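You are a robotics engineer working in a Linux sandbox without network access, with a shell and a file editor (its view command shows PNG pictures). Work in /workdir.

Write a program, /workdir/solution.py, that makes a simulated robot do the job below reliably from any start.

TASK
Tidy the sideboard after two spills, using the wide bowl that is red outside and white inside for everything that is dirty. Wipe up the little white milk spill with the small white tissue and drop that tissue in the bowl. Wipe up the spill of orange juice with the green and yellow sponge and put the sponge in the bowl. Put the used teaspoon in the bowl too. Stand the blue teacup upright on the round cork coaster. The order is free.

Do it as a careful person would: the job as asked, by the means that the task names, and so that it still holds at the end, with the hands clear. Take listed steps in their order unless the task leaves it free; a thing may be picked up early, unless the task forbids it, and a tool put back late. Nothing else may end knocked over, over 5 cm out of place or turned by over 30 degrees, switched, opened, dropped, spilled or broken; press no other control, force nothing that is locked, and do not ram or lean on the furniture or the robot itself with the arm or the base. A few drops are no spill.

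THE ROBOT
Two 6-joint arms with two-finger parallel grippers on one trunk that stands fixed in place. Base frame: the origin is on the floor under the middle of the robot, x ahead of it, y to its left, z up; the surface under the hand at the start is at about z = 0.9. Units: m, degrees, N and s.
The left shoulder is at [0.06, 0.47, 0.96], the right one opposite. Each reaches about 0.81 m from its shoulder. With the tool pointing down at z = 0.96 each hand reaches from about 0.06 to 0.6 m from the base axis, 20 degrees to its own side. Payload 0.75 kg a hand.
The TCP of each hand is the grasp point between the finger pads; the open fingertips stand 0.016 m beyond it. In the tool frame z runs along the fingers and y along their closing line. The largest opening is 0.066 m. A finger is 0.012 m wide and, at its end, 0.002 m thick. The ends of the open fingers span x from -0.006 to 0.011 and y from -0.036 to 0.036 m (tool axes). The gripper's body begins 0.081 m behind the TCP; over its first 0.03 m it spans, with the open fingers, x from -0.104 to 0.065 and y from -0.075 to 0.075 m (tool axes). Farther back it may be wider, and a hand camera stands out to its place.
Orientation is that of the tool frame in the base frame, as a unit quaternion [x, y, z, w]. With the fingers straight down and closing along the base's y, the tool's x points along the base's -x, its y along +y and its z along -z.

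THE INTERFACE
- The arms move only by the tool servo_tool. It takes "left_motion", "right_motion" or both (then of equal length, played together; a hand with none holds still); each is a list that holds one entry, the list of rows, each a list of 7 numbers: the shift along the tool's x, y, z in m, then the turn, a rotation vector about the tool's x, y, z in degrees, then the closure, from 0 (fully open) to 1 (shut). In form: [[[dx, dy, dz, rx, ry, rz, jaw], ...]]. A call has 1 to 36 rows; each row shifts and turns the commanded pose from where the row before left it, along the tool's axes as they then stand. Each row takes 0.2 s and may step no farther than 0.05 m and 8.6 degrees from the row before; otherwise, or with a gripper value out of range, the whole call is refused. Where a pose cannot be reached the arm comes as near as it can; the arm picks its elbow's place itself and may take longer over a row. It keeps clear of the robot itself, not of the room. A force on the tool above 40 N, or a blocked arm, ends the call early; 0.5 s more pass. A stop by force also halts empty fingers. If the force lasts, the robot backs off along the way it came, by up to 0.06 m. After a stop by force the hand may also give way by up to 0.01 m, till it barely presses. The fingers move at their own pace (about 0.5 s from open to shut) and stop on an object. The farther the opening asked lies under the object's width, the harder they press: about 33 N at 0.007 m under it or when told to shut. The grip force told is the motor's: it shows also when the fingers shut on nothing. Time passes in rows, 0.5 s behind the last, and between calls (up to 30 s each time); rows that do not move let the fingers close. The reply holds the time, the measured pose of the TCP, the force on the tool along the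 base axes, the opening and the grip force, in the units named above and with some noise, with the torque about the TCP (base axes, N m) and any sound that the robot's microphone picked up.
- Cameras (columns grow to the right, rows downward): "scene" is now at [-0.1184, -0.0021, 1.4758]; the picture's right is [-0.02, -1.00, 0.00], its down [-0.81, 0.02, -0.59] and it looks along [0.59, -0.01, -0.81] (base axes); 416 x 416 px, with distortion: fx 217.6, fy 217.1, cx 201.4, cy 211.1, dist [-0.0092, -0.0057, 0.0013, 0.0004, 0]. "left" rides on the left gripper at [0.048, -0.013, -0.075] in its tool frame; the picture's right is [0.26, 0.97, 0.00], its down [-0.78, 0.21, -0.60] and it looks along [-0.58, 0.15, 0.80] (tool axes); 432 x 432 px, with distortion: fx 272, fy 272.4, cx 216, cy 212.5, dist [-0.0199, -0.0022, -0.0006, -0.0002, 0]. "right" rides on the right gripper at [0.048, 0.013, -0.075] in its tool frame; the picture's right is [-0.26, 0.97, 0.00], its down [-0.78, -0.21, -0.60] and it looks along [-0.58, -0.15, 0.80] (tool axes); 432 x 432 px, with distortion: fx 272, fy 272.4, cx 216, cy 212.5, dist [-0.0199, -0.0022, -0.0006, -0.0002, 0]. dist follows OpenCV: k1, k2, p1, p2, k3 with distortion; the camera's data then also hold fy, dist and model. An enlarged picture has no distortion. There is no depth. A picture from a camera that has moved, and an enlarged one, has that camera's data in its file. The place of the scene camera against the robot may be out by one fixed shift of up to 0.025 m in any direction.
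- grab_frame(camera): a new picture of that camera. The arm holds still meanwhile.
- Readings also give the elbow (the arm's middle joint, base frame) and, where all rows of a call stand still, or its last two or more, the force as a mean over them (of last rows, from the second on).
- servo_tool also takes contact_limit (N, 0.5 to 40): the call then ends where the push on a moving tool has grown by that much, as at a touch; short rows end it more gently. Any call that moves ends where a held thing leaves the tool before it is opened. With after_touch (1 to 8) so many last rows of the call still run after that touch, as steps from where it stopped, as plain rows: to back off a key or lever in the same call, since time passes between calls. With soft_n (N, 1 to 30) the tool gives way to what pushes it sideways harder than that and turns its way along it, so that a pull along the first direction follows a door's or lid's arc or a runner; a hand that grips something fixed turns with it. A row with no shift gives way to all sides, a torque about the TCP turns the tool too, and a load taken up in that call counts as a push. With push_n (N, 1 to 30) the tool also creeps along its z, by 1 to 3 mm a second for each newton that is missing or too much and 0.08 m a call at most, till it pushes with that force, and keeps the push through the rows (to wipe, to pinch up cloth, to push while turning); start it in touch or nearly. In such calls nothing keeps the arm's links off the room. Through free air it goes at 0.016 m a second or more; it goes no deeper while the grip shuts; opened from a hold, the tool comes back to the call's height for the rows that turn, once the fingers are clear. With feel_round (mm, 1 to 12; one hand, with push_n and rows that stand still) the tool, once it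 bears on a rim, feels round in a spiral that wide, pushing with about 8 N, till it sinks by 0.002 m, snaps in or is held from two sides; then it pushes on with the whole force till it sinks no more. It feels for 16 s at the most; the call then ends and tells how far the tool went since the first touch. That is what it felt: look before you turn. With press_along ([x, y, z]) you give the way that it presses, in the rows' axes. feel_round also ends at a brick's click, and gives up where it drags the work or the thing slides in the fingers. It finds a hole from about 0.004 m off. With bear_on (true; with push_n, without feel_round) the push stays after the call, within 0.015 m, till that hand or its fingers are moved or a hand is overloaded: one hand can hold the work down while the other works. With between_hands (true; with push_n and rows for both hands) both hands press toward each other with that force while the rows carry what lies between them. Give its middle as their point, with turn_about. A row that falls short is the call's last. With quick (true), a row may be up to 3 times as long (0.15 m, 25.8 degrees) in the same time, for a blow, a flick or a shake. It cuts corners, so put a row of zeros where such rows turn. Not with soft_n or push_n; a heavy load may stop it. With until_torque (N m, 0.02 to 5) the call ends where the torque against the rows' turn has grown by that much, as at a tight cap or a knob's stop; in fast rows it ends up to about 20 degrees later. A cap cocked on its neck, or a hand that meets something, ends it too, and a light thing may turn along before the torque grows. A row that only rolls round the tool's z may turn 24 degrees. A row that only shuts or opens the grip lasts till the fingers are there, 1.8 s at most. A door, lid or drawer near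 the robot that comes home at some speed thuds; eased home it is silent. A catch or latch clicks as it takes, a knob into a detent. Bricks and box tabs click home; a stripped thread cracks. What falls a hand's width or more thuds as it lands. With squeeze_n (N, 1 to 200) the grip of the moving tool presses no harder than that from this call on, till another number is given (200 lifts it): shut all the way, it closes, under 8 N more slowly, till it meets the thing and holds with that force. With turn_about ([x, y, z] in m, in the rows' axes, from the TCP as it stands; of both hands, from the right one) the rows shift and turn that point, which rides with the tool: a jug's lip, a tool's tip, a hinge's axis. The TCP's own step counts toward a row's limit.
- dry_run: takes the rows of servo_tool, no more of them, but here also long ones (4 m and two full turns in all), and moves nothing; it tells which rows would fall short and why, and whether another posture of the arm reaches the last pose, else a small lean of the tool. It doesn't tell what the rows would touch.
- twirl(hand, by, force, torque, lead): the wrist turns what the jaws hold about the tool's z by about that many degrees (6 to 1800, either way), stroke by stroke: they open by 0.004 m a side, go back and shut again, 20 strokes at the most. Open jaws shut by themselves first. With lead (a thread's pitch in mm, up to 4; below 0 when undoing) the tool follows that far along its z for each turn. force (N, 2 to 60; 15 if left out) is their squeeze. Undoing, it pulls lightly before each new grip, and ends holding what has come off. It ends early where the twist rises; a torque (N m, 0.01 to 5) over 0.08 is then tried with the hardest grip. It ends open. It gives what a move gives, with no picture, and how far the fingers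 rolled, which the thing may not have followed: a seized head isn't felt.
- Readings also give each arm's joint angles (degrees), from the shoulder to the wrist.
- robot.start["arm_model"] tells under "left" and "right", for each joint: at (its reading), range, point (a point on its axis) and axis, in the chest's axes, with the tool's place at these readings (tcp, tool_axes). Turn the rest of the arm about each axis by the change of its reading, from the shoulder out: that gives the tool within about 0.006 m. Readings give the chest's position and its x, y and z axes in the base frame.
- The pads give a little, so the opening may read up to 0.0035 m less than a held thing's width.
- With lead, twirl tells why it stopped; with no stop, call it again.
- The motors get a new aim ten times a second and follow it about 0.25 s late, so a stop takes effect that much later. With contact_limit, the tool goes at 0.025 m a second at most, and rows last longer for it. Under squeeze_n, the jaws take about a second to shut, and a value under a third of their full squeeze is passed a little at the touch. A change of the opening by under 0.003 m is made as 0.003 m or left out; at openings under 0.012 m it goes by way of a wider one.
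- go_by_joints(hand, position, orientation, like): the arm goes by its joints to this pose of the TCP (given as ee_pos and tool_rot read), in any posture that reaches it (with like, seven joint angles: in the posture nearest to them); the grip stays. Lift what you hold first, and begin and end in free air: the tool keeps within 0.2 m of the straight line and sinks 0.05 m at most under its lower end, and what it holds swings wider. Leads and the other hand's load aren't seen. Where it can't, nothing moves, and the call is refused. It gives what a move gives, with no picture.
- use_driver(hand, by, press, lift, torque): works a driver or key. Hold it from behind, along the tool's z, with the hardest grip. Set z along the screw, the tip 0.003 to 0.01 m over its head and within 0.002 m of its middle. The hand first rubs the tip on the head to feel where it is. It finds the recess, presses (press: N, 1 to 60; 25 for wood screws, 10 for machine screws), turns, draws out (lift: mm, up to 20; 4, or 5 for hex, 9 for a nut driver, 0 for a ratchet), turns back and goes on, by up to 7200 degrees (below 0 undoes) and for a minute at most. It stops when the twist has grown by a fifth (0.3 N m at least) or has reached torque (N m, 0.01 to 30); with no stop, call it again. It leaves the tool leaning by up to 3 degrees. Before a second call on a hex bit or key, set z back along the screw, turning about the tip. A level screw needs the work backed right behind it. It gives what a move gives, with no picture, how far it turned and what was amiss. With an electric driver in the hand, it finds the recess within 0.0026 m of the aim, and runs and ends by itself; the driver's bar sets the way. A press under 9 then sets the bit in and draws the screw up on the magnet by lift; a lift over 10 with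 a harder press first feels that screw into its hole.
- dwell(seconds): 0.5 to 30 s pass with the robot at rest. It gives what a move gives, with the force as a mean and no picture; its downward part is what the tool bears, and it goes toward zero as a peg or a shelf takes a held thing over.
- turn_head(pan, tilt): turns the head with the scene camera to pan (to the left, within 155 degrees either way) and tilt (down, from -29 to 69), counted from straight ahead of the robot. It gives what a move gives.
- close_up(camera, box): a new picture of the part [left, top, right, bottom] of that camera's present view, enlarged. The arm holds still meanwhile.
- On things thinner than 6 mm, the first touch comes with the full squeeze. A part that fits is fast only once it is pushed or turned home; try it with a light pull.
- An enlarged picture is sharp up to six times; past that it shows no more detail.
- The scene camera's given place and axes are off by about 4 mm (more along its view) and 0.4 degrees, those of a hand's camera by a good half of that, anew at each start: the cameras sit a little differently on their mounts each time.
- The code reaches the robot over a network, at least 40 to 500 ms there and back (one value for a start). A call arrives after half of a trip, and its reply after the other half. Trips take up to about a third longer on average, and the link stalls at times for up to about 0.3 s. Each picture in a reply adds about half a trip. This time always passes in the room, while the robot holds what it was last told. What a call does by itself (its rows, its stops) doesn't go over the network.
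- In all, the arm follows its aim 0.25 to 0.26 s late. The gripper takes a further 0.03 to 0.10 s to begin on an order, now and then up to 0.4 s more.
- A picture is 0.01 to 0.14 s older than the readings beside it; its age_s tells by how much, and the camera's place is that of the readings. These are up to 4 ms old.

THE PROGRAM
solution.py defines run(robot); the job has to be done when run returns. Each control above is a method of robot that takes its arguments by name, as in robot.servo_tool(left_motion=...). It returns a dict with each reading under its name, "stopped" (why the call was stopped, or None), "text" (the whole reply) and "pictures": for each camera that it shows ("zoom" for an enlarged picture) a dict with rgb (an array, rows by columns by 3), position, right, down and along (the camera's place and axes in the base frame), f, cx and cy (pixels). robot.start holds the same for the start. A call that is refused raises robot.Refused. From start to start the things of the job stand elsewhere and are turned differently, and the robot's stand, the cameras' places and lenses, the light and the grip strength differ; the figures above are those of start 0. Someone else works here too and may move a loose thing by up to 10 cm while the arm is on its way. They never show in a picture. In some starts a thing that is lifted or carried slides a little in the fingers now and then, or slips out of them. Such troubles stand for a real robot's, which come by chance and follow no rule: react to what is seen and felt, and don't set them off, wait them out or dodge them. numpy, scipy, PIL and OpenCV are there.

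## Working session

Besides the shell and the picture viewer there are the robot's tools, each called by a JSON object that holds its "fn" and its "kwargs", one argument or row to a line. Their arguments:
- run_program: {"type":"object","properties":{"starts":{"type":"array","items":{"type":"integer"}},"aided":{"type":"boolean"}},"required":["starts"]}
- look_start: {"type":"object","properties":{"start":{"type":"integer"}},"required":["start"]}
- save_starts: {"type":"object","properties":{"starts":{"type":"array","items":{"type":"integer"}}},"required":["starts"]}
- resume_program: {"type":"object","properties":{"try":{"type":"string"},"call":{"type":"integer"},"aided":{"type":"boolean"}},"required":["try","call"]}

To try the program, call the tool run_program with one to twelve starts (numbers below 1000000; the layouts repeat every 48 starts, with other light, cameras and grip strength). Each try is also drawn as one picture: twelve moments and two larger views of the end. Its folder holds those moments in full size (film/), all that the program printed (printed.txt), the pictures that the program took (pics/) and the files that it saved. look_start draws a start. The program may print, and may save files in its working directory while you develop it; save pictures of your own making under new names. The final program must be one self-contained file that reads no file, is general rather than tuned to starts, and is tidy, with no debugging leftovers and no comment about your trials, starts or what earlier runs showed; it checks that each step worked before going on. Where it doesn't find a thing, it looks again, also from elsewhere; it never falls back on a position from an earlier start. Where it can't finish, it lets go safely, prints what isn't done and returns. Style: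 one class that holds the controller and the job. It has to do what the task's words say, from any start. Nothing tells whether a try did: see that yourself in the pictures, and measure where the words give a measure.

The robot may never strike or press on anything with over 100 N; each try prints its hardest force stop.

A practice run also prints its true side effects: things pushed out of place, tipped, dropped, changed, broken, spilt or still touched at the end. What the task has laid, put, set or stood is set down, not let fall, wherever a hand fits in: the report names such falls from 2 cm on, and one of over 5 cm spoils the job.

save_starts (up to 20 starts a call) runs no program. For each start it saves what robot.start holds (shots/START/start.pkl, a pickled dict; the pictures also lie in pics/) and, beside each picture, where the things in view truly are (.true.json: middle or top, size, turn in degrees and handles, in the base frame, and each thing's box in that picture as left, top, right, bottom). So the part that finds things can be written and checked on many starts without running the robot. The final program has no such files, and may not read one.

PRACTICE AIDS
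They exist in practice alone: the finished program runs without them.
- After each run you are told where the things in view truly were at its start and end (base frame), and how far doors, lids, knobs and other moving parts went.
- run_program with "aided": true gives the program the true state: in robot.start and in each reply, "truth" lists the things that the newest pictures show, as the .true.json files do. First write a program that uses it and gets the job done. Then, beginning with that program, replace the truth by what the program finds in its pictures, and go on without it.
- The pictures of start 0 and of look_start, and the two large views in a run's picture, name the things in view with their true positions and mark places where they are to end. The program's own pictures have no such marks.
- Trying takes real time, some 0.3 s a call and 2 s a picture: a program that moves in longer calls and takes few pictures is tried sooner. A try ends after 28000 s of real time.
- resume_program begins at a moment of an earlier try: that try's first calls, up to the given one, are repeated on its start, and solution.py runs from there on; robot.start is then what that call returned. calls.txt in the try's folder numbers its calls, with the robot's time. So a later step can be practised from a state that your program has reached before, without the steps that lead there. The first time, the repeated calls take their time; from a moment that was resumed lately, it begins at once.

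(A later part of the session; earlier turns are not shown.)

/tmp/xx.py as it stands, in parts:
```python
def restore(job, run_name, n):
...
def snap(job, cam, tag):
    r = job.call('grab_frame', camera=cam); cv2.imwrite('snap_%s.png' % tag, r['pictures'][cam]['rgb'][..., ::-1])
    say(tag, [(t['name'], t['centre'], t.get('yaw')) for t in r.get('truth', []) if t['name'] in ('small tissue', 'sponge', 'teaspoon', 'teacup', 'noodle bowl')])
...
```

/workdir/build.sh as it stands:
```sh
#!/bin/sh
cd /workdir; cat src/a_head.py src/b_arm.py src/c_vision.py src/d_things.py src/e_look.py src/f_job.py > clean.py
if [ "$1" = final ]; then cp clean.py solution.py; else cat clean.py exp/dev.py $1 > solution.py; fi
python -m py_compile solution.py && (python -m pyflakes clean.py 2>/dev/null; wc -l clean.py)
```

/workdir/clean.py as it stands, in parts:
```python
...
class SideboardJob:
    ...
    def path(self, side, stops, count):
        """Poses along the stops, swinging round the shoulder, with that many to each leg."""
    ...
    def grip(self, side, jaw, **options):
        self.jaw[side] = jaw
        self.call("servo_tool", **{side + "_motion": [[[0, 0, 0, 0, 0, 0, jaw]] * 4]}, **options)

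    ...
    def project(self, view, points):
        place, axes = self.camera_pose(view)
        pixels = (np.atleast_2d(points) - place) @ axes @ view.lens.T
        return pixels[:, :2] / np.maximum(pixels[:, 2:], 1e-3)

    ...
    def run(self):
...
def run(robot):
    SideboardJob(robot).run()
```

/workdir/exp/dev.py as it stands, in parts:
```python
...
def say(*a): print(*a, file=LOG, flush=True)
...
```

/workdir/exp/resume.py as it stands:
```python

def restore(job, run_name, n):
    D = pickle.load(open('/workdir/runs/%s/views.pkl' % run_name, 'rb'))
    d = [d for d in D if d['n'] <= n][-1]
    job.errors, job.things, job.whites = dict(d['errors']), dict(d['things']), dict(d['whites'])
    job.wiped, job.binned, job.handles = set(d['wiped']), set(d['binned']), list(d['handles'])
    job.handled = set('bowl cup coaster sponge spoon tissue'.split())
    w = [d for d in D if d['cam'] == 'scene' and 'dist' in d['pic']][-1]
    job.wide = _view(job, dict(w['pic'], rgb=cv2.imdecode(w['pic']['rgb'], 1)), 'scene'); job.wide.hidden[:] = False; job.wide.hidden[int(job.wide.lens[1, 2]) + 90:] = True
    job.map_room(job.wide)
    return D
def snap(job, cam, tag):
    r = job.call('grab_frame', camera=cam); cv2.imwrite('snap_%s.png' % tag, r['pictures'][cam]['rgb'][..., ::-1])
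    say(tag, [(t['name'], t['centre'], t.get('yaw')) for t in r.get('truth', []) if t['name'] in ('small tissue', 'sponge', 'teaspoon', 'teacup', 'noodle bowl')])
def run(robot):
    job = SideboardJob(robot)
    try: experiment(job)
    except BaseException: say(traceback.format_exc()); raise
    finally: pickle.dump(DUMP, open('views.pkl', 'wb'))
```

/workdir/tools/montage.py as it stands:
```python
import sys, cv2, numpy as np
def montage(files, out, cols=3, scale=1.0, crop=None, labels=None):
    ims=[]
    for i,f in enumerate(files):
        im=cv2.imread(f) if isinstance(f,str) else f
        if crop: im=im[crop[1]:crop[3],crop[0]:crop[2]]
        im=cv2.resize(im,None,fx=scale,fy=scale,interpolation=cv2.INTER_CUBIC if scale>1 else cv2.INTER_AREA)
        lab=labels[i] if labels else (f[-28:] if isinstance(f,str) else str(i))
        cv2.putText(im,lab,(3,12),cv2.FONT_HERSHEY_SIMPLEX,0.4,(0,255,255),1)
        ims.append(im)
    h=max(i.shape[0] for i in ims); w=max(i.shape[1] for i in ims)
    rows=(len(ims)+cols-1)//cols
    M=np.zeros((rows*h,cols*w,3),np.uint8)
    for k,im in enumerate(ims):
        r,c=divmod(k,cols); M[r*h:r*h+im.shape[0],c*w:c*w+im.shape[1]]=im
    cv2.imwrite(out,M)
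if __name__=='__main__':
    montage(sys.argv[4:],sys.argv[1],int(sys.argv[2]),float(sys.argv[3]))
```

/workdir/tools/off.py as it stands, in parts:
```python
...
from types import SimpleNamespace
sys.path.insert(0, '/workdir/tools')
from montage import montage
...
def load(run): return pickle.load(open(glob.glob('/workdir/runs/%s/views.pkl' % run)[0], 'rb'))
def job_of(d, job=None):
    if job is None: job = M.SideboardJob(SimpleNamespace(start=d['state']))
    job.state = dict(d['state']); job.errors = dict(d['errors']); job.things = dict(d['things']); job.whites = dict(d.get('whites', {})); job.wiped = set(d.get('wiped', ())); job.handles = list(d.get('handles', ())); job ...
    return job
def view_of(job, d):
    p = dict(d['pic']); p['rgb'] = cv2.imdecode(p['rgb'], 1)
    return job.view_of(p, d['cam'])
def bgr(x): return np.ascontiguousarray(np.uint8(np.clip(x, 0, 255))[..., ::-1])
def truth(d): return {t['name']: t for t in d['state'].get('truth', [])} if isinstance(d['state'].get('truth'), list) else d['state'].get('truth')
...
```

{"fn": "run_program", "kwargs": {
  "starts": [54,73,84,76,61,49],
  "aided": true
}}

```text
start 54: the program ran to its end; ended at 532 s after 419 calls; force stops 9, the hardest at 56 N; side effects: sponge was laid on the spill, not wiped over it; picture: runs/023_start54/film.png
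truly, at the start (base frame, m): small tissue middle [0.409, 0.017, 0.905], its own corners [[0.348, 0.037, 0.9], [0.39, -0.051, 0.9], [0.475, -0.013, 0.906], [0.429, 0.083, 0.9]], 92% lying open; noodle bowl middle [0.37, 0.19, 0.942], turned -90.0 degrees; teaspoon middle [0.549, 0.35, 0.907], turned -26.0 degrees; sponge middle [0.339, 0.368, 0.916]; teacup middle [0.334, -0.136, 0.931], turned -165.0 degrees; coaster top [0.571, 0.19, 0.906], turned -96.0 degrees; purple towel middle [0.578, -0.468, 1.111], its own corners [[0.589, -0.206, 0.903], [0.48, -0.781, 0.906], [0.689, -0.822, 1.101], [0.701, -0.16, 1.101]], 24% lying open; spare vacuum jug middle [0.595, -0.48, 1.067], turned 107.0 degrees; spare vacuum jug middle [0.594, -0.655, 1.055], turned 107.0 degrees; coaster middle [0.571, 0.19, 0.903], turned -96.0 degrees; towel end drawer middle [0.404, -0.53, 0.748], slid to 0.0 (shut 0.0, open 0.268)
truly, at the end (base frame, m): small tissue middle [0.385, 0.183, 0.921], its own corners [[0.39, 0.154, 0.923], [0.402, 0.187, 0.915], [0.389, 0.225, 0.923], [0.383, 0.195, 0.908]], 20% lying open; noodle bowl middle [0.366, 0.189, 0.942], turned -83.0 degrees; teaspoon middle [0.363, 0.153, 0.95], turned 105.0 degrees; sponge middle [0.339, 0.368, 0.916]; teacup middle [0.575, 0.187, 0.937], turned -115.0 degrees; coaster top [0.571, 0.19, 0.906], turned -96.0 degrees; water jug lid middle [0.552, 0.72, 1.226], turned to -0.0 degrees (shut 0.0, open 80.0); water jug middle [0.532, 0.724, 1.058], turned -11.0 degrees; spare vacuum jug middle [0.594, -0.655, 1.055], turned 107.0 degrees; wooden serving board middle [0.25, -1.02, 0.909], turned -86.0 degrees
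truly, parts that move: towel end drawer slides from 0 (shut) to 268 (open) mm: 0 at the start, 0 to 0 on the way, 0 at the end; water jug lid turns from 0 (shut) to 80 (open) degrees: -0 at the start, -0 to -0 on the way, -0 at the end; jug end drawer slides from 0 (shut) to 268 (open) mm: 0 at the start, 0 to 0 on the way, 0 at the end; centre drawer slides from 0 (shut) to 268 (open) mm: 0 at the start, 0 to 0 on the way, 0 at the end
Not done: the juice is not wiped up.
Not done: the sponge is not in its place, as the left arm met something.

start 73: the program ran to its end; ended at 485 s after 335 calls; force stops 0; side effects: none; picture: runs/023_start73/film.png
truly, at the start (base frame, m): small tissue middle [0.409, 0.017, 0.905], its own corners [[0.348, 0.037, 0.9], [0.39, -0.051, 0.9], [0.475, -0.013, 0.906], [0.429, 0.083, 0.9]], 92% lying open; noodle bowl middle [0.36, 0.187, 0.942], turned -178.0 degrees; teaspoon middle [0.545, 0.524, 0.907], turned -45.0 degrees; sponge middle [0.344, 0.339, 0.916]; teacup middle [0.281, -0.064, 0.931], turned 82.0 degrees; coaster top [0.622, 0.238, 0.906], turned 84.0 degrees; purple towel middle [0.578, -0.468, 1.111], its own corners [[0.589, -0.206, 0.903], [0.48, -0.781, 0.906], [0.689, -0.822, 1.101], [0.701, -0.16, 1.101]], 24% lying open; spare vacuum jug middle [0.595, -0.48, 1.067], turned 107.0 degrees; spare vacuum jug middle [0.595, -0.305, 1.067], turned 107.0 degrees; spare vacuum jug middle [0.594, -0.655, 1.055], turned 107.0 degrees; water jug middle [0.532, 0.724, 1.058], turned -11.0 degrees; towel end drawer middle [0.404, -0.53, 0.748], slid to 0.0 (shut 0.0, open 0.268); jug end drawer middle [0.404, 0.555, 0.748], slid to 0.0 (shut 0.0, open 0.268)
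truly, at the end (base frame, m): small tissue middle [0.338, 0.188, 0.916], its own corners [[0.361, 0.189, 0.91], [0.333, 0.211, 0.938], [0.318, 0.177, 0.938], [0.334, 0.188, 0.908]], 17% lying open; noodle bowl middle [0.36, 0.184, 0.942], turned 178.0 degrees; teaspoon middle [0.382, 0.207, 0.948], turned -115.0 degrees; sponge middle [0.363, 0.178, 0.955]; teacup middle [0.612, 0.247, 0.937], turned 114.0 degrees; water jug lid middle [0.552, 0.72, 1.226], turned to -0.0 degrees (shut 0.0, open 80.0); water jug middle [0.532, 0.724, 1.058], turned -11.0 degrees; spare vacuum jug middle [0.594, -0.655, 1.055], turned 107.0 degrees; wooden serving board middle [0.25, -1.02, 0.909], turned -86.0 degrees
truly, parts that move: towel end drawer slides from 0 (shut) to 268 (open) mm: 0 at the start, 0 to 0 on the way, 0 at the end; jug end drawer slides from 0 (shut) to 268 (open) mm: 0 at the start, 0 to 0 on the way, 0 at the end; water jug lid turns from 0 (shut) to 80 (open) degrees: -0 at the start, -0 to -0 on the way, -0 at the end; centre drawer slides from 0 (shut) to 268 (open) mm: 0 at the start, 0 to 0 on the way, 0 at the end

start 84: the program ran to its end; ended at 380 s after 288 calls; force stops 0; side effects: none; picture: runs/023_start84/film.png
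truly, at the start (base frame, m): small tissue middle [0.409, -0.283, 0.905], its own corners [[0.348, -0.263, 0.9], [0.39, -0.351, 0.9], [0.475, -0.313, 0.906], [0.429, -0.217, 0.9]], 92% lying open; noodle bowl middle [0.37, -0.11, 0.942], turned -90.0 degrees; teaspoon middle [0.596, 0.159, 0.907], turned -8.0 degrees; sponge middle [0.383, 0.045, 0.916]; teacup middle [0.398, -0.418, 0.931], turned -82.0 degrees; coaster top [0.605, -0.124, 0.906], turned -26.0 degrees; water jug middle [0.533, 0.423, 1.058], turned -11.0 degrees; coaster middle [0.605, -0.124, 0.903], turned -26.0 degrees; centre drawer middle [0.404, -0.289, 0.748], slid to 0.0 (shut 0.0, open 0.268)
truly, at the end (base frame, m): small tissue middle [0.378, -0.11, 0.912], its own corners [[0.346, -0.121, 0.908], [0.389, -0.131, 0.915], [0.409, -0.096, 0.941], [0.366, -0.094, 0.911]], 23% lying open; noodle bowl middle [0.368, -0.102, 0.942], turned -94.0 degrees; teaspoon middle [0.327, -0.201, 0.963], turned -91.0 degrees; sponge middle [0.368, -0.12, 0.947]; teacup middle [0.609, -0.135, 0.937], turned -50.0 degrees; coaster top [0.606, -0.123, 0.906], turned -26.0 degrees; purple towel middle [0.577, -0.768, 1.111], its own corners [[0.589, -0.506, 0.903], [0.48, -1.081, 0.906], [0.689, -1.122, 1.101], [0.701, -0.46, 1.101]], 24% lying open; spare vacuum jug middle [0.595, -0.605, 1.067], turned 107.0 degrees
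truly, parts that move: centre drawer slides from 0 (shut) to 268 (open) mm: 0 at the start, 0 to 0 on the way, 0 at the end; jug end drawer slides from 0 (shut) to 268 (open) mm: 0 at the start, 0 to 0 on the way, 0 at the end; water jug lid turns from 0 (shut) to 80 (open) degrees: -0 at the start, -0 to -0 on the way, -0 at the end

start 76: the program ran to its end; ended at 408 s after 303 calls; force stops 0; side effects: none; picture: runs/023_start76/film.png
truly, at the start (base frame, m): small tissue middle [0.409, -0.183, 0.905], its own corners [[0.348, -0.163, 0.9], [0.39, -0.251, 0.9], [0.475, -0.213, 0.906], [0.429, -0.117, 0.9]], 92% lying open; noodle bowl middle [0.37, -0.01, 0.942], turned -90.0 degrees; teaspoon middle [0.612, 0.238, 0.907], turned -109.0 degrees; sponge middle [0.325, 0.15, 0.916]; teacup middle [0.292, -0.327, 0.931], turned -45.0 degrees; coaster top [0.552, 0.048, 0.906], turned -130.0 degrees; coaster middle [0.552, 0.048, 0.903], turned -130.0 degrees
truly, at the end (base frame, m): small tissue middle [0.395, -0.031, 0.926], its own corners [[0.383, -0.036, 0.908], [0.382, -0.048, 0.963], [0.429, -0.019, 0.942], [0.401, -0.031, 0.918]], 13% lying open; noodle bowl middle [0.37, -0.009, 0.942], turned -89.0 degrees; teaspoon middle [0.341, -0.01, 0.947], turned -10.0 degrees; sponge middle [0.377, 0.006, 0.961]; teacup middle [0.566, 0.056, 0.937], turned 5.0 degrees; coaster top [0.552, 0.048, 0.906], turned -130.0 degrees; purple towel middle [0.577, -0.668, 1.111], its own corners [[0.589, -0.406, 0.903], [0.48, -0.981, 0.906], [0.689, -1.022, 1.101], [0.701, -0.36, 1.101]], 24% lying open; water jug lid middle [0.552, 0.52, 1.226], turned to -0.0 degrees (shut 0.0, open 80.0); water jug middle [0.533, 0.523, 1.058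], turned -11.0 degrees; spare vacuum jug middle [0.595, -0.68, 1.067], turned 107.0 degrees
truly, parts that move: water jug lid turns from 0 (shut) to 80 (open) degrees: -0 at the start, -0 to -0 on the way, -0 at the end; jug end drawer slides from 0 (shut) to 268 (open) mm: 0 at the start, 0 to 0 on the way, 0 at the end; centre drawer slides from 0 (shut) to 268 (open) mm: 0 at the start, 0 to 0 on the way, 0 at the end

start 61: the program ran to its end; ended at 465 s after 322 calls; force stops 0; side effects: none; picture: runs/023_start61/film.png
truly, at the start (base frame, m): small tissue middle [0.409, -0.183, 0.905], its own corners [[0.348, -0.163, 0.9], [0.39, -0.251, 0.9], [0.475, -0.213, 0.906], [0.429, -0.117, 0.9]], 92% lying open; noodle bowl middle [0.37, -0.01, 0.942], turned -90.0 degrees; teaspoon middle [0.579, 0.25, 0.907], turned -51.0 degrees; sponge middle [0.303, 0.139, 0.916]; teacup middle [0.308, -0.333, 0.931], turned -109.0 degrees; coaster top [0.601, 0.102, 0.906], turned -177.0 degrees; coaster middle [0.601, 0.102, 0.903], turned -177.0 degrees; centre drawer middle [0.404, -0.189, 0.748], slid to 0.0 (shut 0.0, open 0.268)
truly, at the end (base frame, m): small tissue middle [0.363, -0.023, 0.921], its own corners [[0.342, -0.01, 0.908], [0.37, -0.066, 0.938], [0.405, -0.008, 0.917], [0.365, -0.014, 0.922]], 28% lying open; noodle bowl middle [0.37, -0.01, 0.942], turned -90.0 degrees; teaspoon middle [0.357, 0.016, 0.948], turned -60.0 degrees; sponge middle [0.362, -0.015, 0.957]; teacup middle [0.6, 0.092, 0.937], turned -88.0 degrees; purple towel middle [0.577, -0.668, 1.111], its own corners [[0.589, -0.406, 0.903], [0.48, -0.981, 0.906], [0.689, -1.022, 1.101], [0.701, -0.36, 1.101]], 24% lying open; water jug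 lid middle [0.552, 0.52, 1.226], turned to -0.0 degrees (shut 0.0, open 80.0); water jug middle [0.533, 0.523, 1.058], turned -11.0 degrees; spare vacuum jug middle [0.595, -0.68, 1.067], turned 107.0 degrees
truly, parts that move: centre drawer slides from 0 (shut) to 268 (open) mm: 0 at the start, 0 to 0 on the way, 0 at the end; water jug lid turns from 0 (shut) to 80 (open) degrees: -0 at the start, -0 to -0 on the way, -0 at the end; jug end drawer slides from 0 (shut) to 268 (open) mm: 0 at the start, 0 to 0 on the way, 0 at the end; towel end drawer slides from 0 (shut) to 268 (open) mm: 0 at the start, 0 to 0 on the way, 0 at the end

start 49: the program ran to its end; ended at 607 s after 379 calls; force stops 0; side effects: none; picture: runs/023_start49/film.png
truly, at the start (base frame, m): small tissue middle [0.459, -0.083, 0.905], its own corners [[0.398, -0.063, 0.9], [0.44, -0.151, 0.9], [0.525, -0.113, 0.906], [0.479, -0.017, 0.9]], 92% lying open; noodle bowl middle [0.42, 0.09, 0.942], turned -90.0 degrees; teaspoon middle [0.573, 0.368, 0.907], turned -53.0 degrees; sponge middle [0.349, 0.259, 0.916]; teacup middle [0.399, -0.237, 0.931], turned -31.0 degrees; coaster top [0.661, 0.221, 0.906], turned -70.0 degrees; purple towel middle [0.628, -0.568, 1.111], its own corners [[0.639, -0.306, 0.903], [0.53, -0.881, 0.906], [0.739, -0.922, 1.101], [0.751, -0.26, 1.101]], 24% lying open; spare vacuum jug middle [0.645, -0.405, 1.067], turned 107.0 degrees; spare vacuum jug middle [0.645, -0.58, 1.067], turned 107.0 degrees; spare vacuum jug middle [0.644, -0.755, 1.055], turned 107.0 degrees
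truly, at the end (base frame, m): small tissue middle [0.413, 0.094, 0.928], its own corners [[0.444, 0.091, 0.943], [0.408, 0.111, 0.908], [0.372, 0.102, 0.934], [0.422, 0.085, 0.94]], 20% lying open; noodle bowl middle [0.419, 0.091, 0.942], turned -87.0 degrees; teaspoon middle [0.445, 0.084, 0.947], turned 170.0 degrees; sponge middle [0.418, 0.092, 0.956]; teacup middle [0.662, 0.212, 0.937], turned -45.0 degrees; water jug lid middle [0.602, 0.62, 1.226], turned to -0.0 degrees (shut 0.0, open 80.0); water jug middle [0.582, 0.624, 1.058], turned -11.0 degrees
truly, parts that move: water jug lid turns from 0 (shut) to 80 (open) degrees: -0 at the start, -0 to -0 on the way, -0 at the end; jug end drawer slides from 0 (shut) to 268 (open) mm: 0 at the start, 0 to 0 on the way, 0 at the end; centre drawer slides from 0 (shut) to 268 (open) mm: 0 at the start, 0 to 0 on the way, 0 at the end
```

```bash
cd /workdir; for s in 54 73 84 76 61 49; do echo == $s; grep -E '!!|text:|^done|residue|agreement|touch' runs/023_start$s/log.txt | sed -E 's/\[[^]]*h[-0-9]+ r[-0-9]+ l[-0-9]+\] ->  @/@/; s/F\[[^]]*\]//' | cut -c1-130 | head -22; done
```

```text
== 54
  83.5 #76 agreement  -> 1.000 spoon n21
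  90.2 #83 touch left @[0.554 0.349 0.918 h-26 r-0 l9] g0.0420  level -0.0054
 133.6 #118 agreement  -> 1.000 tissue n22
 140.9 #126 touch right @[0.410 0.009 0.918 h30 r-0 l30] g0.0501  level -0.0019
 183.5 #154 residue milk -> []
 232.7 #184 agreement  -> 1.000 sponge n17
 240.0 #192 !! descend: RuntimeError('the left arm met something')
 261.4 #207 agreement  -> 1.000 sponge n17
 268.9 #215 !! descend: RuntimeError('the left arm met something')
 290.7 #230 agreement  -> 1.000 sponge n18
 298.0 #238 !! descend: RuntimeError('the left arm met something')
 319.8 #253 agreement  -> 1.000 cup n15
 368.8 #289 agreement  -> 1.000 sponge n18
 376.2 #297 !! descend: RuntimeError('the left arm met something')
 398.1 #312 agreement  -> 1.000 sponge n18
 405.7 #320 !! descend: RuntimeError('the left arm met something')
 427.4 #335 agreement  -> 1.000 sponge n18
 435.1 #343 !! descend: RuntimeError('the left arm met something')
 456.6 #358 agreement  -> 1.000 sponge n18
 465.1 #367 !! descend: RuntimeError('the left arm met something')
 487.1 #382 agreement  -> 1.000 sponge n18
 494.6 #390 !! descend: RuntimeError('the left arm met something')
== 73
  95.5 #76 agreement  -> 1.000 spoon n24
 106.1 #86 touch left @[0.543 0.523 0.918 h138 r0 l-10] g0.0422  level 0.0059
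 109.6 #88 !! take: RuntimeError('the jaws shut beside the spoon')
 136.9 #103 agreement  -> 0.957 spoon n23
 145.2 #111 touch left @[0.548 0.529 0.918 h154 r-0 l-10] g0.0418  level 0.0058
 148.5 #113 !! take: RuntimeError('the jaws shut beside the spoon')
 175.3 #128 agreement  -> 1.000 spoon n22
 184.9 #137 touch left @[0.549 0.538 0.919 h-5 r-0 l20] g0.0448  level 0.0044
 234.9 #168 agreement  -> 0.955 tissue n22
 245.1 #178 touch right @[0.410 0.011 0.918 h60 r-0 l24] g0.0502  level 0.0024
 287.3 #206 residue milk -> []
 345.2 #236 agreement  -> 1.000 sponge n18
 354.7 #245 touch left @[0.388 0.376 0.917 h-137 r-1 l0] g0.0661  level 0.0035
 405.1 #279 residue juice -> []
 446.8 #308 agreement  -> 0.722 cup n18
done ['spoon', 'tissue', 'sponge', 'cup'] ['juice', 'milk'] cpu 44
== 84
 102.3 #82 agreement  -> 1.000 spoon n19
 111.6 #92 touch left @[0.545 0.174 0.919 h175 r0 l-20] g0.0451  level 0.0053
 160.5 #125 agreement  -> 0.857 tissue n21
 168.5 #133 touch right @[0.413 -0.287 0.917 h30 r-0 l-1] g0.0499  level -0.0021
 214.0 #162 residue milk -> []
 253.9 #191 agreement  -> 1.000 sponge n18
 262.2 #200 touch left @[0.342 0.083 0.918 h-49 r-0 l10] g0.0660  level 0.0025
 306.8 #231 residue juice -> []
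 343.5 #259 agreement  -> 0.737 cup n19
done ['spoon', 'tissue', 'sponge', 'cup'] ['juice', 'milk'] cpu 36
== 76
  93.1 #76 agreement  -> 1.000 spoon n24
 102.7 #86 touch left @[0.611 0.247 0.918 h-59 r0 l40] g0.0583  level -0.0010
 149.4 #120 agreement  -> 0.905 tissue n21
 158.9 #130 touch right @[0.414 -0.189 0.917 h45 r-0 l-1] g0.0500  level -0.0018
 198.1 #159 residue milk -> []
 238.2 #187 agreement  -> 1.000 sponge n16
 247.0 #196 touch left @[0.296 0.197 0.917 h-45 r0 l-1] g0.0661  level -0.0011
 291.5 #231 residue juice -> []
 360.2 #266 agreement  -> 0.909 cup n11
done ['spoon', 'tissue', 'sponge', 'cup'] ['juice', 'milk'] cpu 40
== 61
 100.4 #76 agreement  -> 1.000 spoon n17
 110.1 #85 touch left @[0.578 0.248 0.918 h-46 r-0 l40] g0.0419  level 0.0020
 157.8 #117 agreement  -> 1.000 tissue n22
 167.4 #126 touch right @[0.409 -0.189 0.917 h45 r0 l-1] g0.0500  level -0.0024
 214.5 #155 residue milk -> []
 262.5 #184 agreement  -> 1.000 sponge n18
 272.5 #193 touch left @[0.342 0.171 0.918 h-132 r-1 l10] g0.0661  level 0.0004
 320.1 #224 residue juice -> []
 366.7 #255 agreement  -> 1.000 cup n15
 422.6 #294 agreement  -> 0.765 cup n17
done ['spoon', 'tissue', 'sponge', 'cup'] ['juice', 'milk'] cpu 45
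== 49
 106.9 #76 agreement  -> 1.000 spoon n24
 118.5 #86 touch left @[0.568 0.364 0.918 h130 r0 l-10] g0.0420  level 0.0053
 122.0 #88 !! take: RuntimeError('the jaws shut beside the spoon')
 148.6 #103 agreement  -> 1.000 spoon n20
 159.3 #112 touch left @[0.570 0.369 0.918 h-22 r-0 l10] g0.0420  level 0.0048
 222.3 #147 agreement  -> 1.000 tissue n24
 231.6 #155 touch right @[0.462 -0.089 0.918 h45 r0 l15] g0.0500  level -0.0018
 277.3 #184 residue milk -> []
 332.1 #213 agreement  -> 1.000 sponge n18
 341.7 #221 touch left @[0.385 0.303 0.917 h-119 r-0 l0] g0.0657  level 0.0034
 394.6 #255 residue juice -> []
 449.0 #286 agreement  -> 0.438 cup n16
 475.2 #300 agreement  -> 1.000 cup n17
 533.9 #338 agreement  -> 0.688 cup n16
 561.5 #352 agreement  -> 0.938 cup n16
done ['spoon', 'tissue', 'sponge', 'cup'] ['juice', 'milk'] cpu 71
```

```bash
cd /workdir && sed -n '/reach_for spoon/,/clear_spoon/p' runs/023_start84/log.txt | cut -c1-220; grep -E '^(18[4-9]|19[0-3]) ' runs/023_start54/moves.txt; cat > tools/show.py <<'E'
"""show.py run n1 n2 ... : montage of the stored views nearest to these call numbers (s prefix: scene crop round x,y)"""
import sys; sys.path.insert(0,'/workdir/tools')
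from off import *
def crop(run,n,at=None,size=300):
    D=load(run); d=min(D,key=lambda d:abs(d['n']-n)); job=job_of(d); v=view_of(job,d); im=bgr(v.rgb)
    if d['cam']=='scene' and at is not None:
        u=job.project(v,[*at,0.94])[0].astype(int); x=int(np.clip(u[0]-size//2,0,im.shape[1]-size)); y=int(np.clip(u[1]-size//2,0,im.shape[0]-size)); im=im[y:y+size,x:x+size]
    im=cv2.resize(im,(400,400),interpolation=cv2.INTER_CUBIC); cv2.putText(im,'%s #%d %s'%(run[-8:],d['n'],d['cam']),(4,14),0,.45,(0,255,255),1)
    return im
def sheet(ims,cols=3):
    ims=ims+[0*ims[0]]*(-len(ims)%cols); cv2.imwrite('/tmp/v.png',np.vstack([np.hstack(ims[i:i+cols]) for i in range(0,len(ims),cols)]))
E
python - <<'E'
import sys; sys.path.insert(0,'/workdir/tools')
from show import *
D=load('023_start84')
last=None
for d in D:
    T=truth(d)
    if T and 'teaspoon' in T:
        c=(T['teaspoon']['centre'],T['teaspoon'].get('yaw'))
        if c!=last: print(d['n'],d['cam'],c); last=c
E
```

```text
 102.3 #82 reach_for spoon  -> {side=left end=1 opening=0.045 pose=[0.545 0.173 0.918 h175 r0 l-20] costs=(1.146, 26.797)} cpu5.0
 104.8 #84 line left [0.545 0.173 0.937 h175 r0 l-20] 0.010 ->  @[0.548 0.172 0.939 h175 r0 l-21] g0.0451 F[ 5. -4.  6.]
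 111.6 #92 descend left [0.545 0.173 0.918 h175 r0 l-20] ->  @[0.545 0.174 0.913 h175 r0 l-20] g0.0451 F[-13.   9.   0.]
 111.6 #92 touch left [0.545 0.173 0.918 h175 r0 l-20] ->  @[0.545 0.174 0.919 h175 r0 l-20] g0.0451 F[-13.   9.   0.] level 0.0053
 116.3 #95 lift left 0.050 ->  @[0.541 0.176 0.948 h175 r-1 l-17] g0.0081 F[-4.  2. -9.]
 116.3 #95 take left spoon 200 ((0.604, 0.169, 0.908, 0.014), (0.574, 0.171, 0.908, 0.014), (0.515, 0.176, 0.908, 0.014), (0.485, 0.179, 0.908, 0.014)) ->  @[0.541 0.176 0.948 h175 r-1 l-17] g0.0081 F[-4.  2. -9.]
 129.0 #97 travel left [0.337 -0.057 1.085 h75 r-30 l-30] ->  @[0.335 -0.053 1.071 h74 r-29 l-28] g0.0081 F[-9. 14. -6.]
 129.0 #100 survey  -> bowl[ 0.372 -0.109] coaster[ 0.604 -0.122] cup[ 0.397 -0.404] sponge[0.383 0.047 3.049] H[-81.] 
 131.8 #101 line left [0.370 -0.119 1.030 h75 r-30 l-30] ->  @[0.368 -0.116 1.021 h74 r-30 l-28] g0.0081 F[-15.  25.  -7.]
 134.0 #103 line left [0.370 -0.119 0.987 h75 r-30 l-30] 0.010 ->  @[0.370 -0.121 0.985 h75 r-31 l-31] g0.0081 F[ 2. -6.  7.]
 136.7 #106 descend left [0.370 -0.119 0.975 h75 r-30 l-30] ->  @[0.369 -0.120 0.974 h75 r-30 l-30] g0.0084 F[-6.  6.  4.]
 136.7 #109 survey  -> bowl[ 0.372 -0.109] coaster[ 0.604 -0.123] cup[ 0.397 -0.404] sponge[ 0.382  0.047 -0.093] H[-81.] 
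 140.7 #111 line left [0.362 -0.105 0.992 h75 r-30 l-30] 0.008 ->  @[0.363 -0.105 0.961 h74 r-28 l-28] g0.0222 F[ 14. -25.   1.]
 143.1 #112 lift left 0.090 ->  @[0.348 -0.074 1.030 h73 r-27 l-26] g0.0222 F[ 12. -24.   3.]
 143.1 #112 let_go left 0.022 0.025 ->  @[0.348 -0.074 1.030 h73 r-27 l-26] g0.0222 F[ 12. -24.   3.]
 143.1 #112 into_bowl left  0.110 0.022 -> 
 143.1 #112 clear_spoon  ->  cpu6.1
185 234.3 l rows 4 [0.300 0.402 0.939 h-47 r0 l1] lead [0. 0. 0. 0. 0. 0.] F [2. 2. 8.] g0.0655
186 235.1 l rows 1 [0.300 0.402 0.934 h-47 r0 l0] lead [-1. -0.  0.  0.  0.  0.] F [1. 1. 7.] g0.0655
187 235.9 l rows 1 [0.299 0.402 0.929 h-47 r0 l0] lead [-1. -1.  0.  0.  1.  0.] F [2. 1. 8.] g0.0655
188 236.7 l rows 1 [0.298 0.402 0.924 h-47 r0 l0] lead [-2. -1.  0.  0.  1.  0.] F [1. 0. 7.] g0.0655
189 237.5 l rows 1 [0.299 0.401 0.919 h-47 r0 l0] lead [-1. -1.  0.  0.  1.  0.] F [2. 1. 7.] g0.0655
190 238.2 l rows 1 [0.299 0.401 0.915 h-47 r-0 l-0] lead [-2. -1.  0.  0.  1.  0.] F [ 2.  0. 17.] g0.0655
191 239.0 l rows 1 [0.300 0.401 0.915 h-47 r0 l0] lead [-2. -1.  0.  0.  1.  0.] F [ 5.  1. 33.] g0.0658
192 240.0 l rows 1 [0.299 0.401 0.915 h-48 r0 l1] lead [-3. -1.  0.  0.  1.  0.] F [-4. -1.  0.] g0.0658
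193 241.4 l rows 4 [0.299 0.401 0.915 h-48 r0 l1] lead [0. 0. 0. 0. 0. 0.] F [-4.  0. -1.] g0.0655
5 scene ([0.596, 0.159, 0.907], -8.0)
100 scene ([0.316, -0.111, 1.067], -111.0)
109 scene ([0.349, -0.175, 0.977], -112.0)
116 scene ([0.332, -0.206, 0.965], -102.0)
250 scene ([0.327, -0.201, 0.963], -91.0)
```

```bash
cd /workdir && grep -m2 overview runs/023_start84/log.txt | cut -c1-200; python - <<'E'
import sys; sys.path.insert(0,'/workdir/tools')
from show import *
D=load('023_start84'); print([(d['n'],d['cam'][0]) for d in D if 60<d['n']<120])
sheet([crop('023_start84',67,(.57,.17),200),crop('023_start84',80),crop('023_start84',82),crop('023_start73',76),crop('023_start73',103),crop('023_start49',76)])
E
```

```text
  13.2 #14 overview  -> tissue[ 0.404 -0.29 ] milk[ 0.509 -0.253]13 juice[0.33  0.167]28
  75.3 #67 overview  -> tissue[ 0.415 -0.286] milk[ 0.52  -0.249]13 juice[0.342 0.172]29
[(61, 's'), (63, 'r'), (67, 's'), (70, 'l'), (73, 'l'), (77, 's'), (79, 'l'), (82, 'l'), (100, 's'), (109, 's'), (116, 's')]
```

View /tmp/v.png

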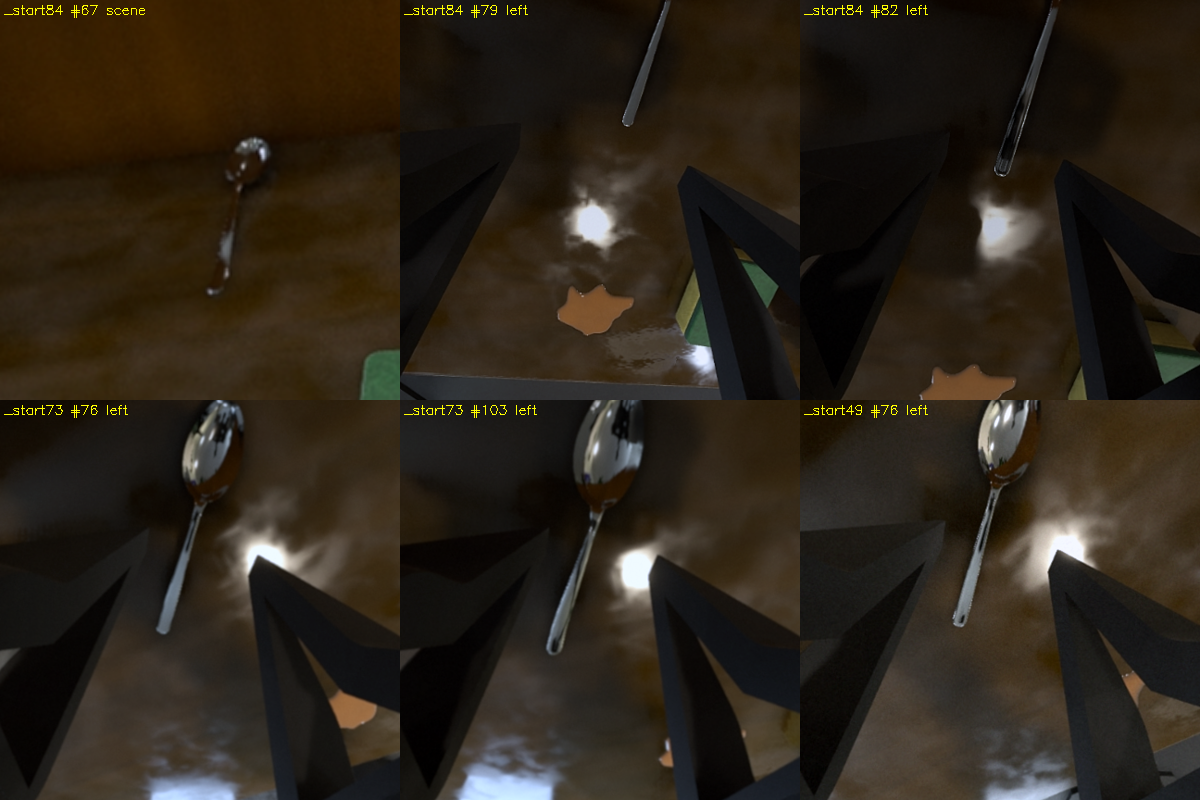

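```bash
cd /workdir && grep -E '^(7[6-9]|8[0-9]) ' runs/023_start73/moves.txt | cut -c1-140; echo; grep -E '^(13[0-9]|140) ' runs/023_start73/moves.txt| cut -c1-140;  python - <<'E'
import sys; sys.path.insert(0,'/workdir/tools')
from show import *
for r in ('023_start73','023_start49'):
  D=load(r)
  last=None
  for d in D:
    T=truth(d)
    if T and 'teaspoon' in T and d['n']<150:
        c=(T['teaspoon']['centre'],T['teaspoon'].get('yaw'))
        if c!=last: print(d['n'],d['cam'],c); last=c
print(T['teaspoon'])
E
grep -h 'take left spoon\|take right spoon\|!! take' runs/02[03]*/log.txt | sed 's/((.*))//' | cut -c1-140
```

```text
77 97.7 l rows 4 [0.546 0.524 0.940 h138 r0 l-10] lead [0. 0. 0. 0. 0. 0.] F [2. 0. 6.] g0.0422
78 98.6 l rows 1 [0.546 0.524 0.935 h138 r0 l-10] lead [-0.  0.  0.  0.  0. -0.] F [2. 0. 6.] g0.0422
79 99.5 l rows 1 [0.546 0.525 0.930 h138 r0 l-10] lead [-0.  0.  0.  0.  0. -0.] F [2. 0. 6.] g0.0422
80 100.5 l rows 1 [0.546 0.525 0.926 h138 r0 l-10] lead [ 0. -0.  0.  0.  0. -0.] F [2. 1. 6.] g0.0422
81 101.4 l rows 1 [0.546 0.525 0.921 h138 r0 l-10] lead [ 0. -0.  0.  0.  0. -0.] F [2. 1. 6.] g0.0422
82 102.3 l rows 1 [0.546 0.525 0.915 h138 r-0 l-10] lead [ 0. -1.  0.  0.  0. -0.] F [3. 2. 6.] g0.0422
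83 103.2 l rows 1 [0.547 0.525 0.912 h138 r-0 l-10] lead [ 0. -1.  0.  0.  0. -0.] F [ 4.  2. 11.] g0.0422
84 104.2 l rows 1 [0.547 0.525 0.912 h138 r-1 l-10] lead [-0. -1.  0.  0.  0. -0.] F [ 6.  4. 18.] g0.0426
85 105.1 l rows 1 [0.547 0.525 0.912 h138 r-1 l-10] lead [-1. -2.  0. -0.  0. -0.] F [ 2.  3. 21.] g0.0426
86 106.1 l rows 1 [0.543 0.523 0.912 h138 r0 l-10] lead [-1. -2.  0. -0.  0. -0.] F [-16.  -2.  -2.] g0.0422
87 108.0 l rows 4 [0.544 0.523 0.918 h138 r1 l-9] lead [-1. -2.  0. -0.  0. -0.] F [-15.  -3.  -1.] g0.0000
88 109.6 l rows 4 [0.544 0.523 0.918 h138 r1 l-9] lead [-1. -2.  0. -0.  0. -0.] F [-14.  -2.   0.] g0.0000
89 111.3 l rows 4 [0.544 0.522 0.918 h138 r1 l-10] lead [-1. -2.  0. -0.  0. -0.] F [ 2. -0.  4.] g0.0399

130 178.4 l rows 4 [0.552 0.540 0.942 h-5 r0 l21] lead [ 3.  1.  0.  0. -0.  0.] F [2. 1. 6.] g0.0448
131 179.3 l rows 1 [0.551 0.540 0.936 h-5 r0 l20] lead [ 2.  0.  0.  0.  0. -0.] F [2. 1. 6.] g0.0448
132 180.3 l rows 1 [0.550 0.540 0.931 h-5 r0 l20] lead [ 1. -0.  0.  0.  0. -0.] F [2. 1. 6.] g0.0448
133 181.2 l rows 1 [0.549 0.538 0.926 h-5 r-0 l20] lead [ 1. -1.  0. -0.  0. -0.] F [1. 1. 6.] g0.0448
134 182.2 l rows 1 [0.549 0.538 0.921 h-5 r-0 l20] lead [ 0. -0.  0.  0.  0. -0.] F [2. 0. 6.] g0.0448
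135 183.1 l rows 1 [0.550 0.538 0.920 h-5 r0 l20] lead [ 0. -0.  0.  0.  0. -0.] F [ 3.  2. 15.] g0.0452
136 184.0 l rows 1 [0.550 0.538 0.919 h-5 r0 l21] lead [-0.  0.  0.  0.  0. -0.] F [-7. -0. 17.] g0.0452
137 184.9 l rows 1 [0.549 0.538 0.920 h-5 r-0 l20] lead [-0.  0.  0.  0.  0. -0.] F [-10.  -2.  -1.] g0.0448
138 186.7 l rows 4 [0.548 0.537 0.918 h-5 r-0 l20] lead [-0.  0.  0.  0.  0. -0.] F [-10.  -2.   0.] g0.0015
139 188.2 l rows 4 [0.548 0.537 0.918 h-5 r-0 l20] lead [-0.  0.  0.  0.  0. -0.] F [-9. -2. -0.] g0.0015
140 189.9 l rows 5 [0.545 0.537 0.954 h-5 r-1 l17] lead [-0.  0.  5.  0.  0. -0.] F [ 1.  1. -9.] g0.0015
5 scene ([0.545, 0.524, 0.907], -45.0)
94 scene ([0.545, 0.529, 0.907], -27.0)
119 scene ([0.546, 0.537, 0.907], -13.0)
144 scene ([0.376, 0.216, 1.068], -111.0)
5 scene ([0.573, 0.368, 0.907], -53.0)
94 scene ([0.573, 0.371, 0.907], -22.0)
120 scene ([0.415, 0.114, 1.06], 168.0)
130 scene ([0.444, 0.081, 0.95], 168.0)
138 scene ([0.446, 0.081, 0.947], 167.0)
{'name': 'teaspoon', 'centre': [0.445, 0.084, 0.947], 'size': [0.14, 0.029, 0.014], 'yaw': 170.0, 'tilt': 38, 'foot_top_z': [0.899, 0.996], 'handles': [[0.461, 0.081, 0.958]]}
  87.8 #85 take left spoon 200  ->  @[0.423 0.252 0.958 h23 r3 l-12] g0.0047 F[ -2.   0. -10.]
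  89.0 #85 take left spoon 200  ->  @[0.471 0.180 0.951 h-106 r-3 l20] g0.0049 F[-1. -0. -9.]
  90.4 #83 !! take: RuntimeError('the jaws shut beside the spoon')
 125.8 #108 take left spoon 200  ->  @[0.516 0.403 0.957 h-16 r-0 l7] g0.0048 F[ -2.   1. -10.]
 129.2 #96 !! take: RuntimeError('the jaws shut beside the spoon')
 192.3 #133 take left spoon 200  ->  @[0.549 0.105 0.951 h-78 r11 l28] g0.0015 F[ 21. -13.  -0.]
 122.0 #88 !! take: RuntimeError('the jaws shut beside the spoon')
 164.5 #115 take left spoon 200  ->  @[0.567 0.370 0.952 h-22 r-0 l7] g0.0051 F[ -0.   2. -10.]
  94.8 #86 take left spoon 200  ->  @[0.551 0.349 0.952 h-26 r-1 l6] g0.0050 F[-4.  2. -9.]
 115.1 #88 take left spoon 200  ->  @[0.573 0.248 0.952 h-46 r-2 l37] g0.0050 F[ 0. -0. -9.]
 109.6 #88 !! take: RuntimeError('the jaws shut beside the spoon')
 148.5 #113 !! take: RuntimeError('the jaws shut beside the spoon')
 189.9 #140 take left spoon 200  ->  @[0.545 0.537 0.954 h-5 r-1 l17] g0.0015 F[ 1.  1. -9.]
 107.6 #89 take left spoon 200  ->  @[0.606 0.250 0.948 h-59 r-2 l37] g0.0020 F[ -2.   1. -11.]
 116.3 #95 take left spoon 200  ->  @[0.541 0.176 0.948 h175 r-1 l-17] g0.0081 F[-4.  2. -9.]
```

```bash
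cd /workdir && grep -nE '^ *8[4-8][ .:]' runs/023_start73/calls.txt | cut -c1-120; cat > /tmp/x.py <<'E'
def experiment(job):
    restore(job,'023_start73',86)
    snap(job,'left','0')
    for k,j in enumerate((0.75,0.85,0.9,0.95,1.0)):
        job.grip('left',j,squeeze_n=200); snap(job,'left',str(k+1)); say(j,job.state['left_opening'],job.state['left_gripper_force'])
E
cat exp/resume.py /tmp/x.py > /tmp/xx.py; ./build.sh /tmp/xx.py
```

```text
84:84 104.2 s servo_tool
85:85 105.1 s servo_tool
86:86 106.1 s servo_tool
87:87 108.0 s servo_tool
88:88 109.6 s servo_tool
1385 clean.py
```

{"fn": "resume_program", "kwargs": {
  "try": "023_start73",
  "call": 86,
  "aided": true
}}

```text
start 73: the program ran to its end; ended at 122 s after 11 calls; force stops 0; side effects: teaspoon is still touched; sponge was laid on the spill, not wiped over it; picture: runs/024_start73/film.png
truly, at the start (base frame, m): small tissue middle [0.409, 0.017, 0.905], its own corners [[0.348, 0.037, 0.9], [0.39, -0.051, 0.9], [0.475, -0.013, 0.906], [0.429, 0.083, 0.9]], 92% lying open; noodle bowl middle [0.36, 0.187, 0.942], turned -178.0 degrees; teaspoon middle [0.545, 0.524, 0.907], turned -45.0 degrees; sponge middle [0.344, 0.339, 0.916]; teacup middle [0.281, -0.064, 0.931], turned 82.0 degrees; coaster top [0.622, 0.238, 0.906], turned 84.0 degrees; purple towel middle [0.578, -0.468, 1.111], its own corners [[0.589, -0.206, 0.903], [0.48, -0.781, 0.906], [0.689, -0.822, 1.101], [0.701, -0.16, 1.101]], 24% lying open; spare vacuum jug middle [0.595, -0.48, 1.067], turned 107.0 degrees; spare vacuum jug middle [0.595, -0.305, 1.067], turned 107.0 degrees; spare vacuum jug middle [0.594, -0.655, 1.055], turned 107.0 degrees; water jug middle [0.532, 0.724, 1.058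], turned -11.0 degrees; towel end drawer middle [0.404, -0.53, 0.748], slid to 0.0 (shut 0.0, open 0.268); jug end drawer middle [0.404, 0.555, 0.748], slid to 0.0 (shut 0.0, open 0.268)
truly, at the end (base frame, m): small tissue middle [0.409, 0.017, 0.905], its own corners [[0.348, 0.037, 0.9], [0.39, -0.051, 0.9], [0.475, -0.013, 0.906], [0.429, 0.083, 0.9]], 92% lying open; noodle bowl middle [0.36, 0.187, 0.942], turned -178.0 degrees; teaspoon middle [0.541, 0.52, 0.908], turned -38.0 degrees; sponge middle [0.344, 0.339, 0.916]; teacup middle [0.281, -0.064, 0.931], turned 82.0 degrees; coaster top [0.622, 0.238, 0.906], turned 84.0 degrees; jug end drawer middle [0.404, 0.555, 0.748], slid to 0.0 (shut 0.0, open 0.268); water jug middle [0.532, 0.724, 1.058], turned -11.0 degrees; coaster middle [0.622, 0.238, 0.903], turned 84.0 degrees; potted spider plant middle [0.838, 0.483, 1.227], turned -90.0 degrees; water jug lid middle [0.552, 0.72, 1.226], turned to -0.0 degrees (shut 0.0, open 80.0); thin pothos plant middle [0.845, 0.753, 1.113], turned -90.0 degrees; spare vacuum jug middle [0.594, -0.655, 1.055], turned 107.0 degrees; wooden serving board middle [0.25, -1.02, 0.909], turned -86.0 degrees
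truly, parts that move: towel end drawer slides from 0 (shut) to 268 (open) mm: 0 at the start, 0 to 0 on the way, 0 at the end; jug end drawer slides from 0 (shut) to 268 (open) mm: 0 at the start, 0 to 0 on the way, 0 at the end; centre drawer slides from 0 (shut) to 268 (open) mm: 0 at the start, 0 to 0 on the way, 0 at the end; water jug lid turns from 0 (shut) to 80 (open) degrees: -0 at the start, -0 to -0 on the way, -0 at the end
```

```bash
cd /workdir && cut -c1-200 runs/024_start73/log.txt; python - <<'E'
import sys; sys.path.insert(0,'/workdir/tools')
from show import *
sheet([cv2.resize(cv2.imread('/workdir/runs/024_start73/snap_%d.png'%k)[20:260,100:340],(400,400),interpolation=cv2.INTER_CUBIC) for k in range(6)])
E
```

```text
 106.1 #0 map_room  -> front 0.221 jugs [array([0.55 , 0.753])]
0 [('small tissue', [0.409, 0.017, 0.905], None), ('noodle bowl', [0.36, 0.187, 0.942], -178.0), ('teaspoon', [0.545, 0.524, 0.907], -45.0), ('sponge', [0.344, 0.339, 0.916], None), ('teacup', [0.281,
1 [('small tissue', [0.409, 0.017, 0.905], None), ('noodle bowl', [0.36, 0.187, 0.942], -178.0), ('teaspoon', [0.543, 0.522, 0.907], -45.0), ('sponge', [0.344, 0.339, 0.916], None), ('teacup', [0.281,
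0.75 0.0171 0.0
2 [('small tissue', [0.409, 0.017, 0.905], None), ('noodle bowl', [0.36, 0.187, 0.942], -178.0), ('teaspoon', [0.543, 0.522, 0.907], -44.0), ('sponge', [0.344, 0.339, 0.916], None), ('teacup', [0.281,
0.85 0.0099 0.1
3 [('small tissue', [0.409, 0.017, 0.905], None), ('noodle bowl', [0.36, 0.187, 0.942], -178.0), ('teaspoon', [0.542, 0.52, 0.907], -42.0), ('sponge', [0.344, 0.339, 0.916], None), ('teacup', [0.281, 
0.9 0.0072 0.0
4 [('small tissue', [0.409, 0.017, 0.905], None), ('noodle bowl', [0.36, 0.187, 0.942], -178.0), ('teaspoon', [0.541, 0.52, 0.908], -37.0), ('sponge', [0.344, 0.339, 0.916], None), ('teacup', [0.281, 
0.95 0.0042 3.6
5 [('small tissue', [0.409, 0.017, 0.905], None), ('noodle bowl', [0.36, 0.187, 0.942], -178.0), ('teaspoon', [0.541, 0.52, 0.908], -38.0), ('sponge', [0.344, 0.339, 0.916], None), ('teacup', [0.281, 
1.0 0.0042 4.1
```

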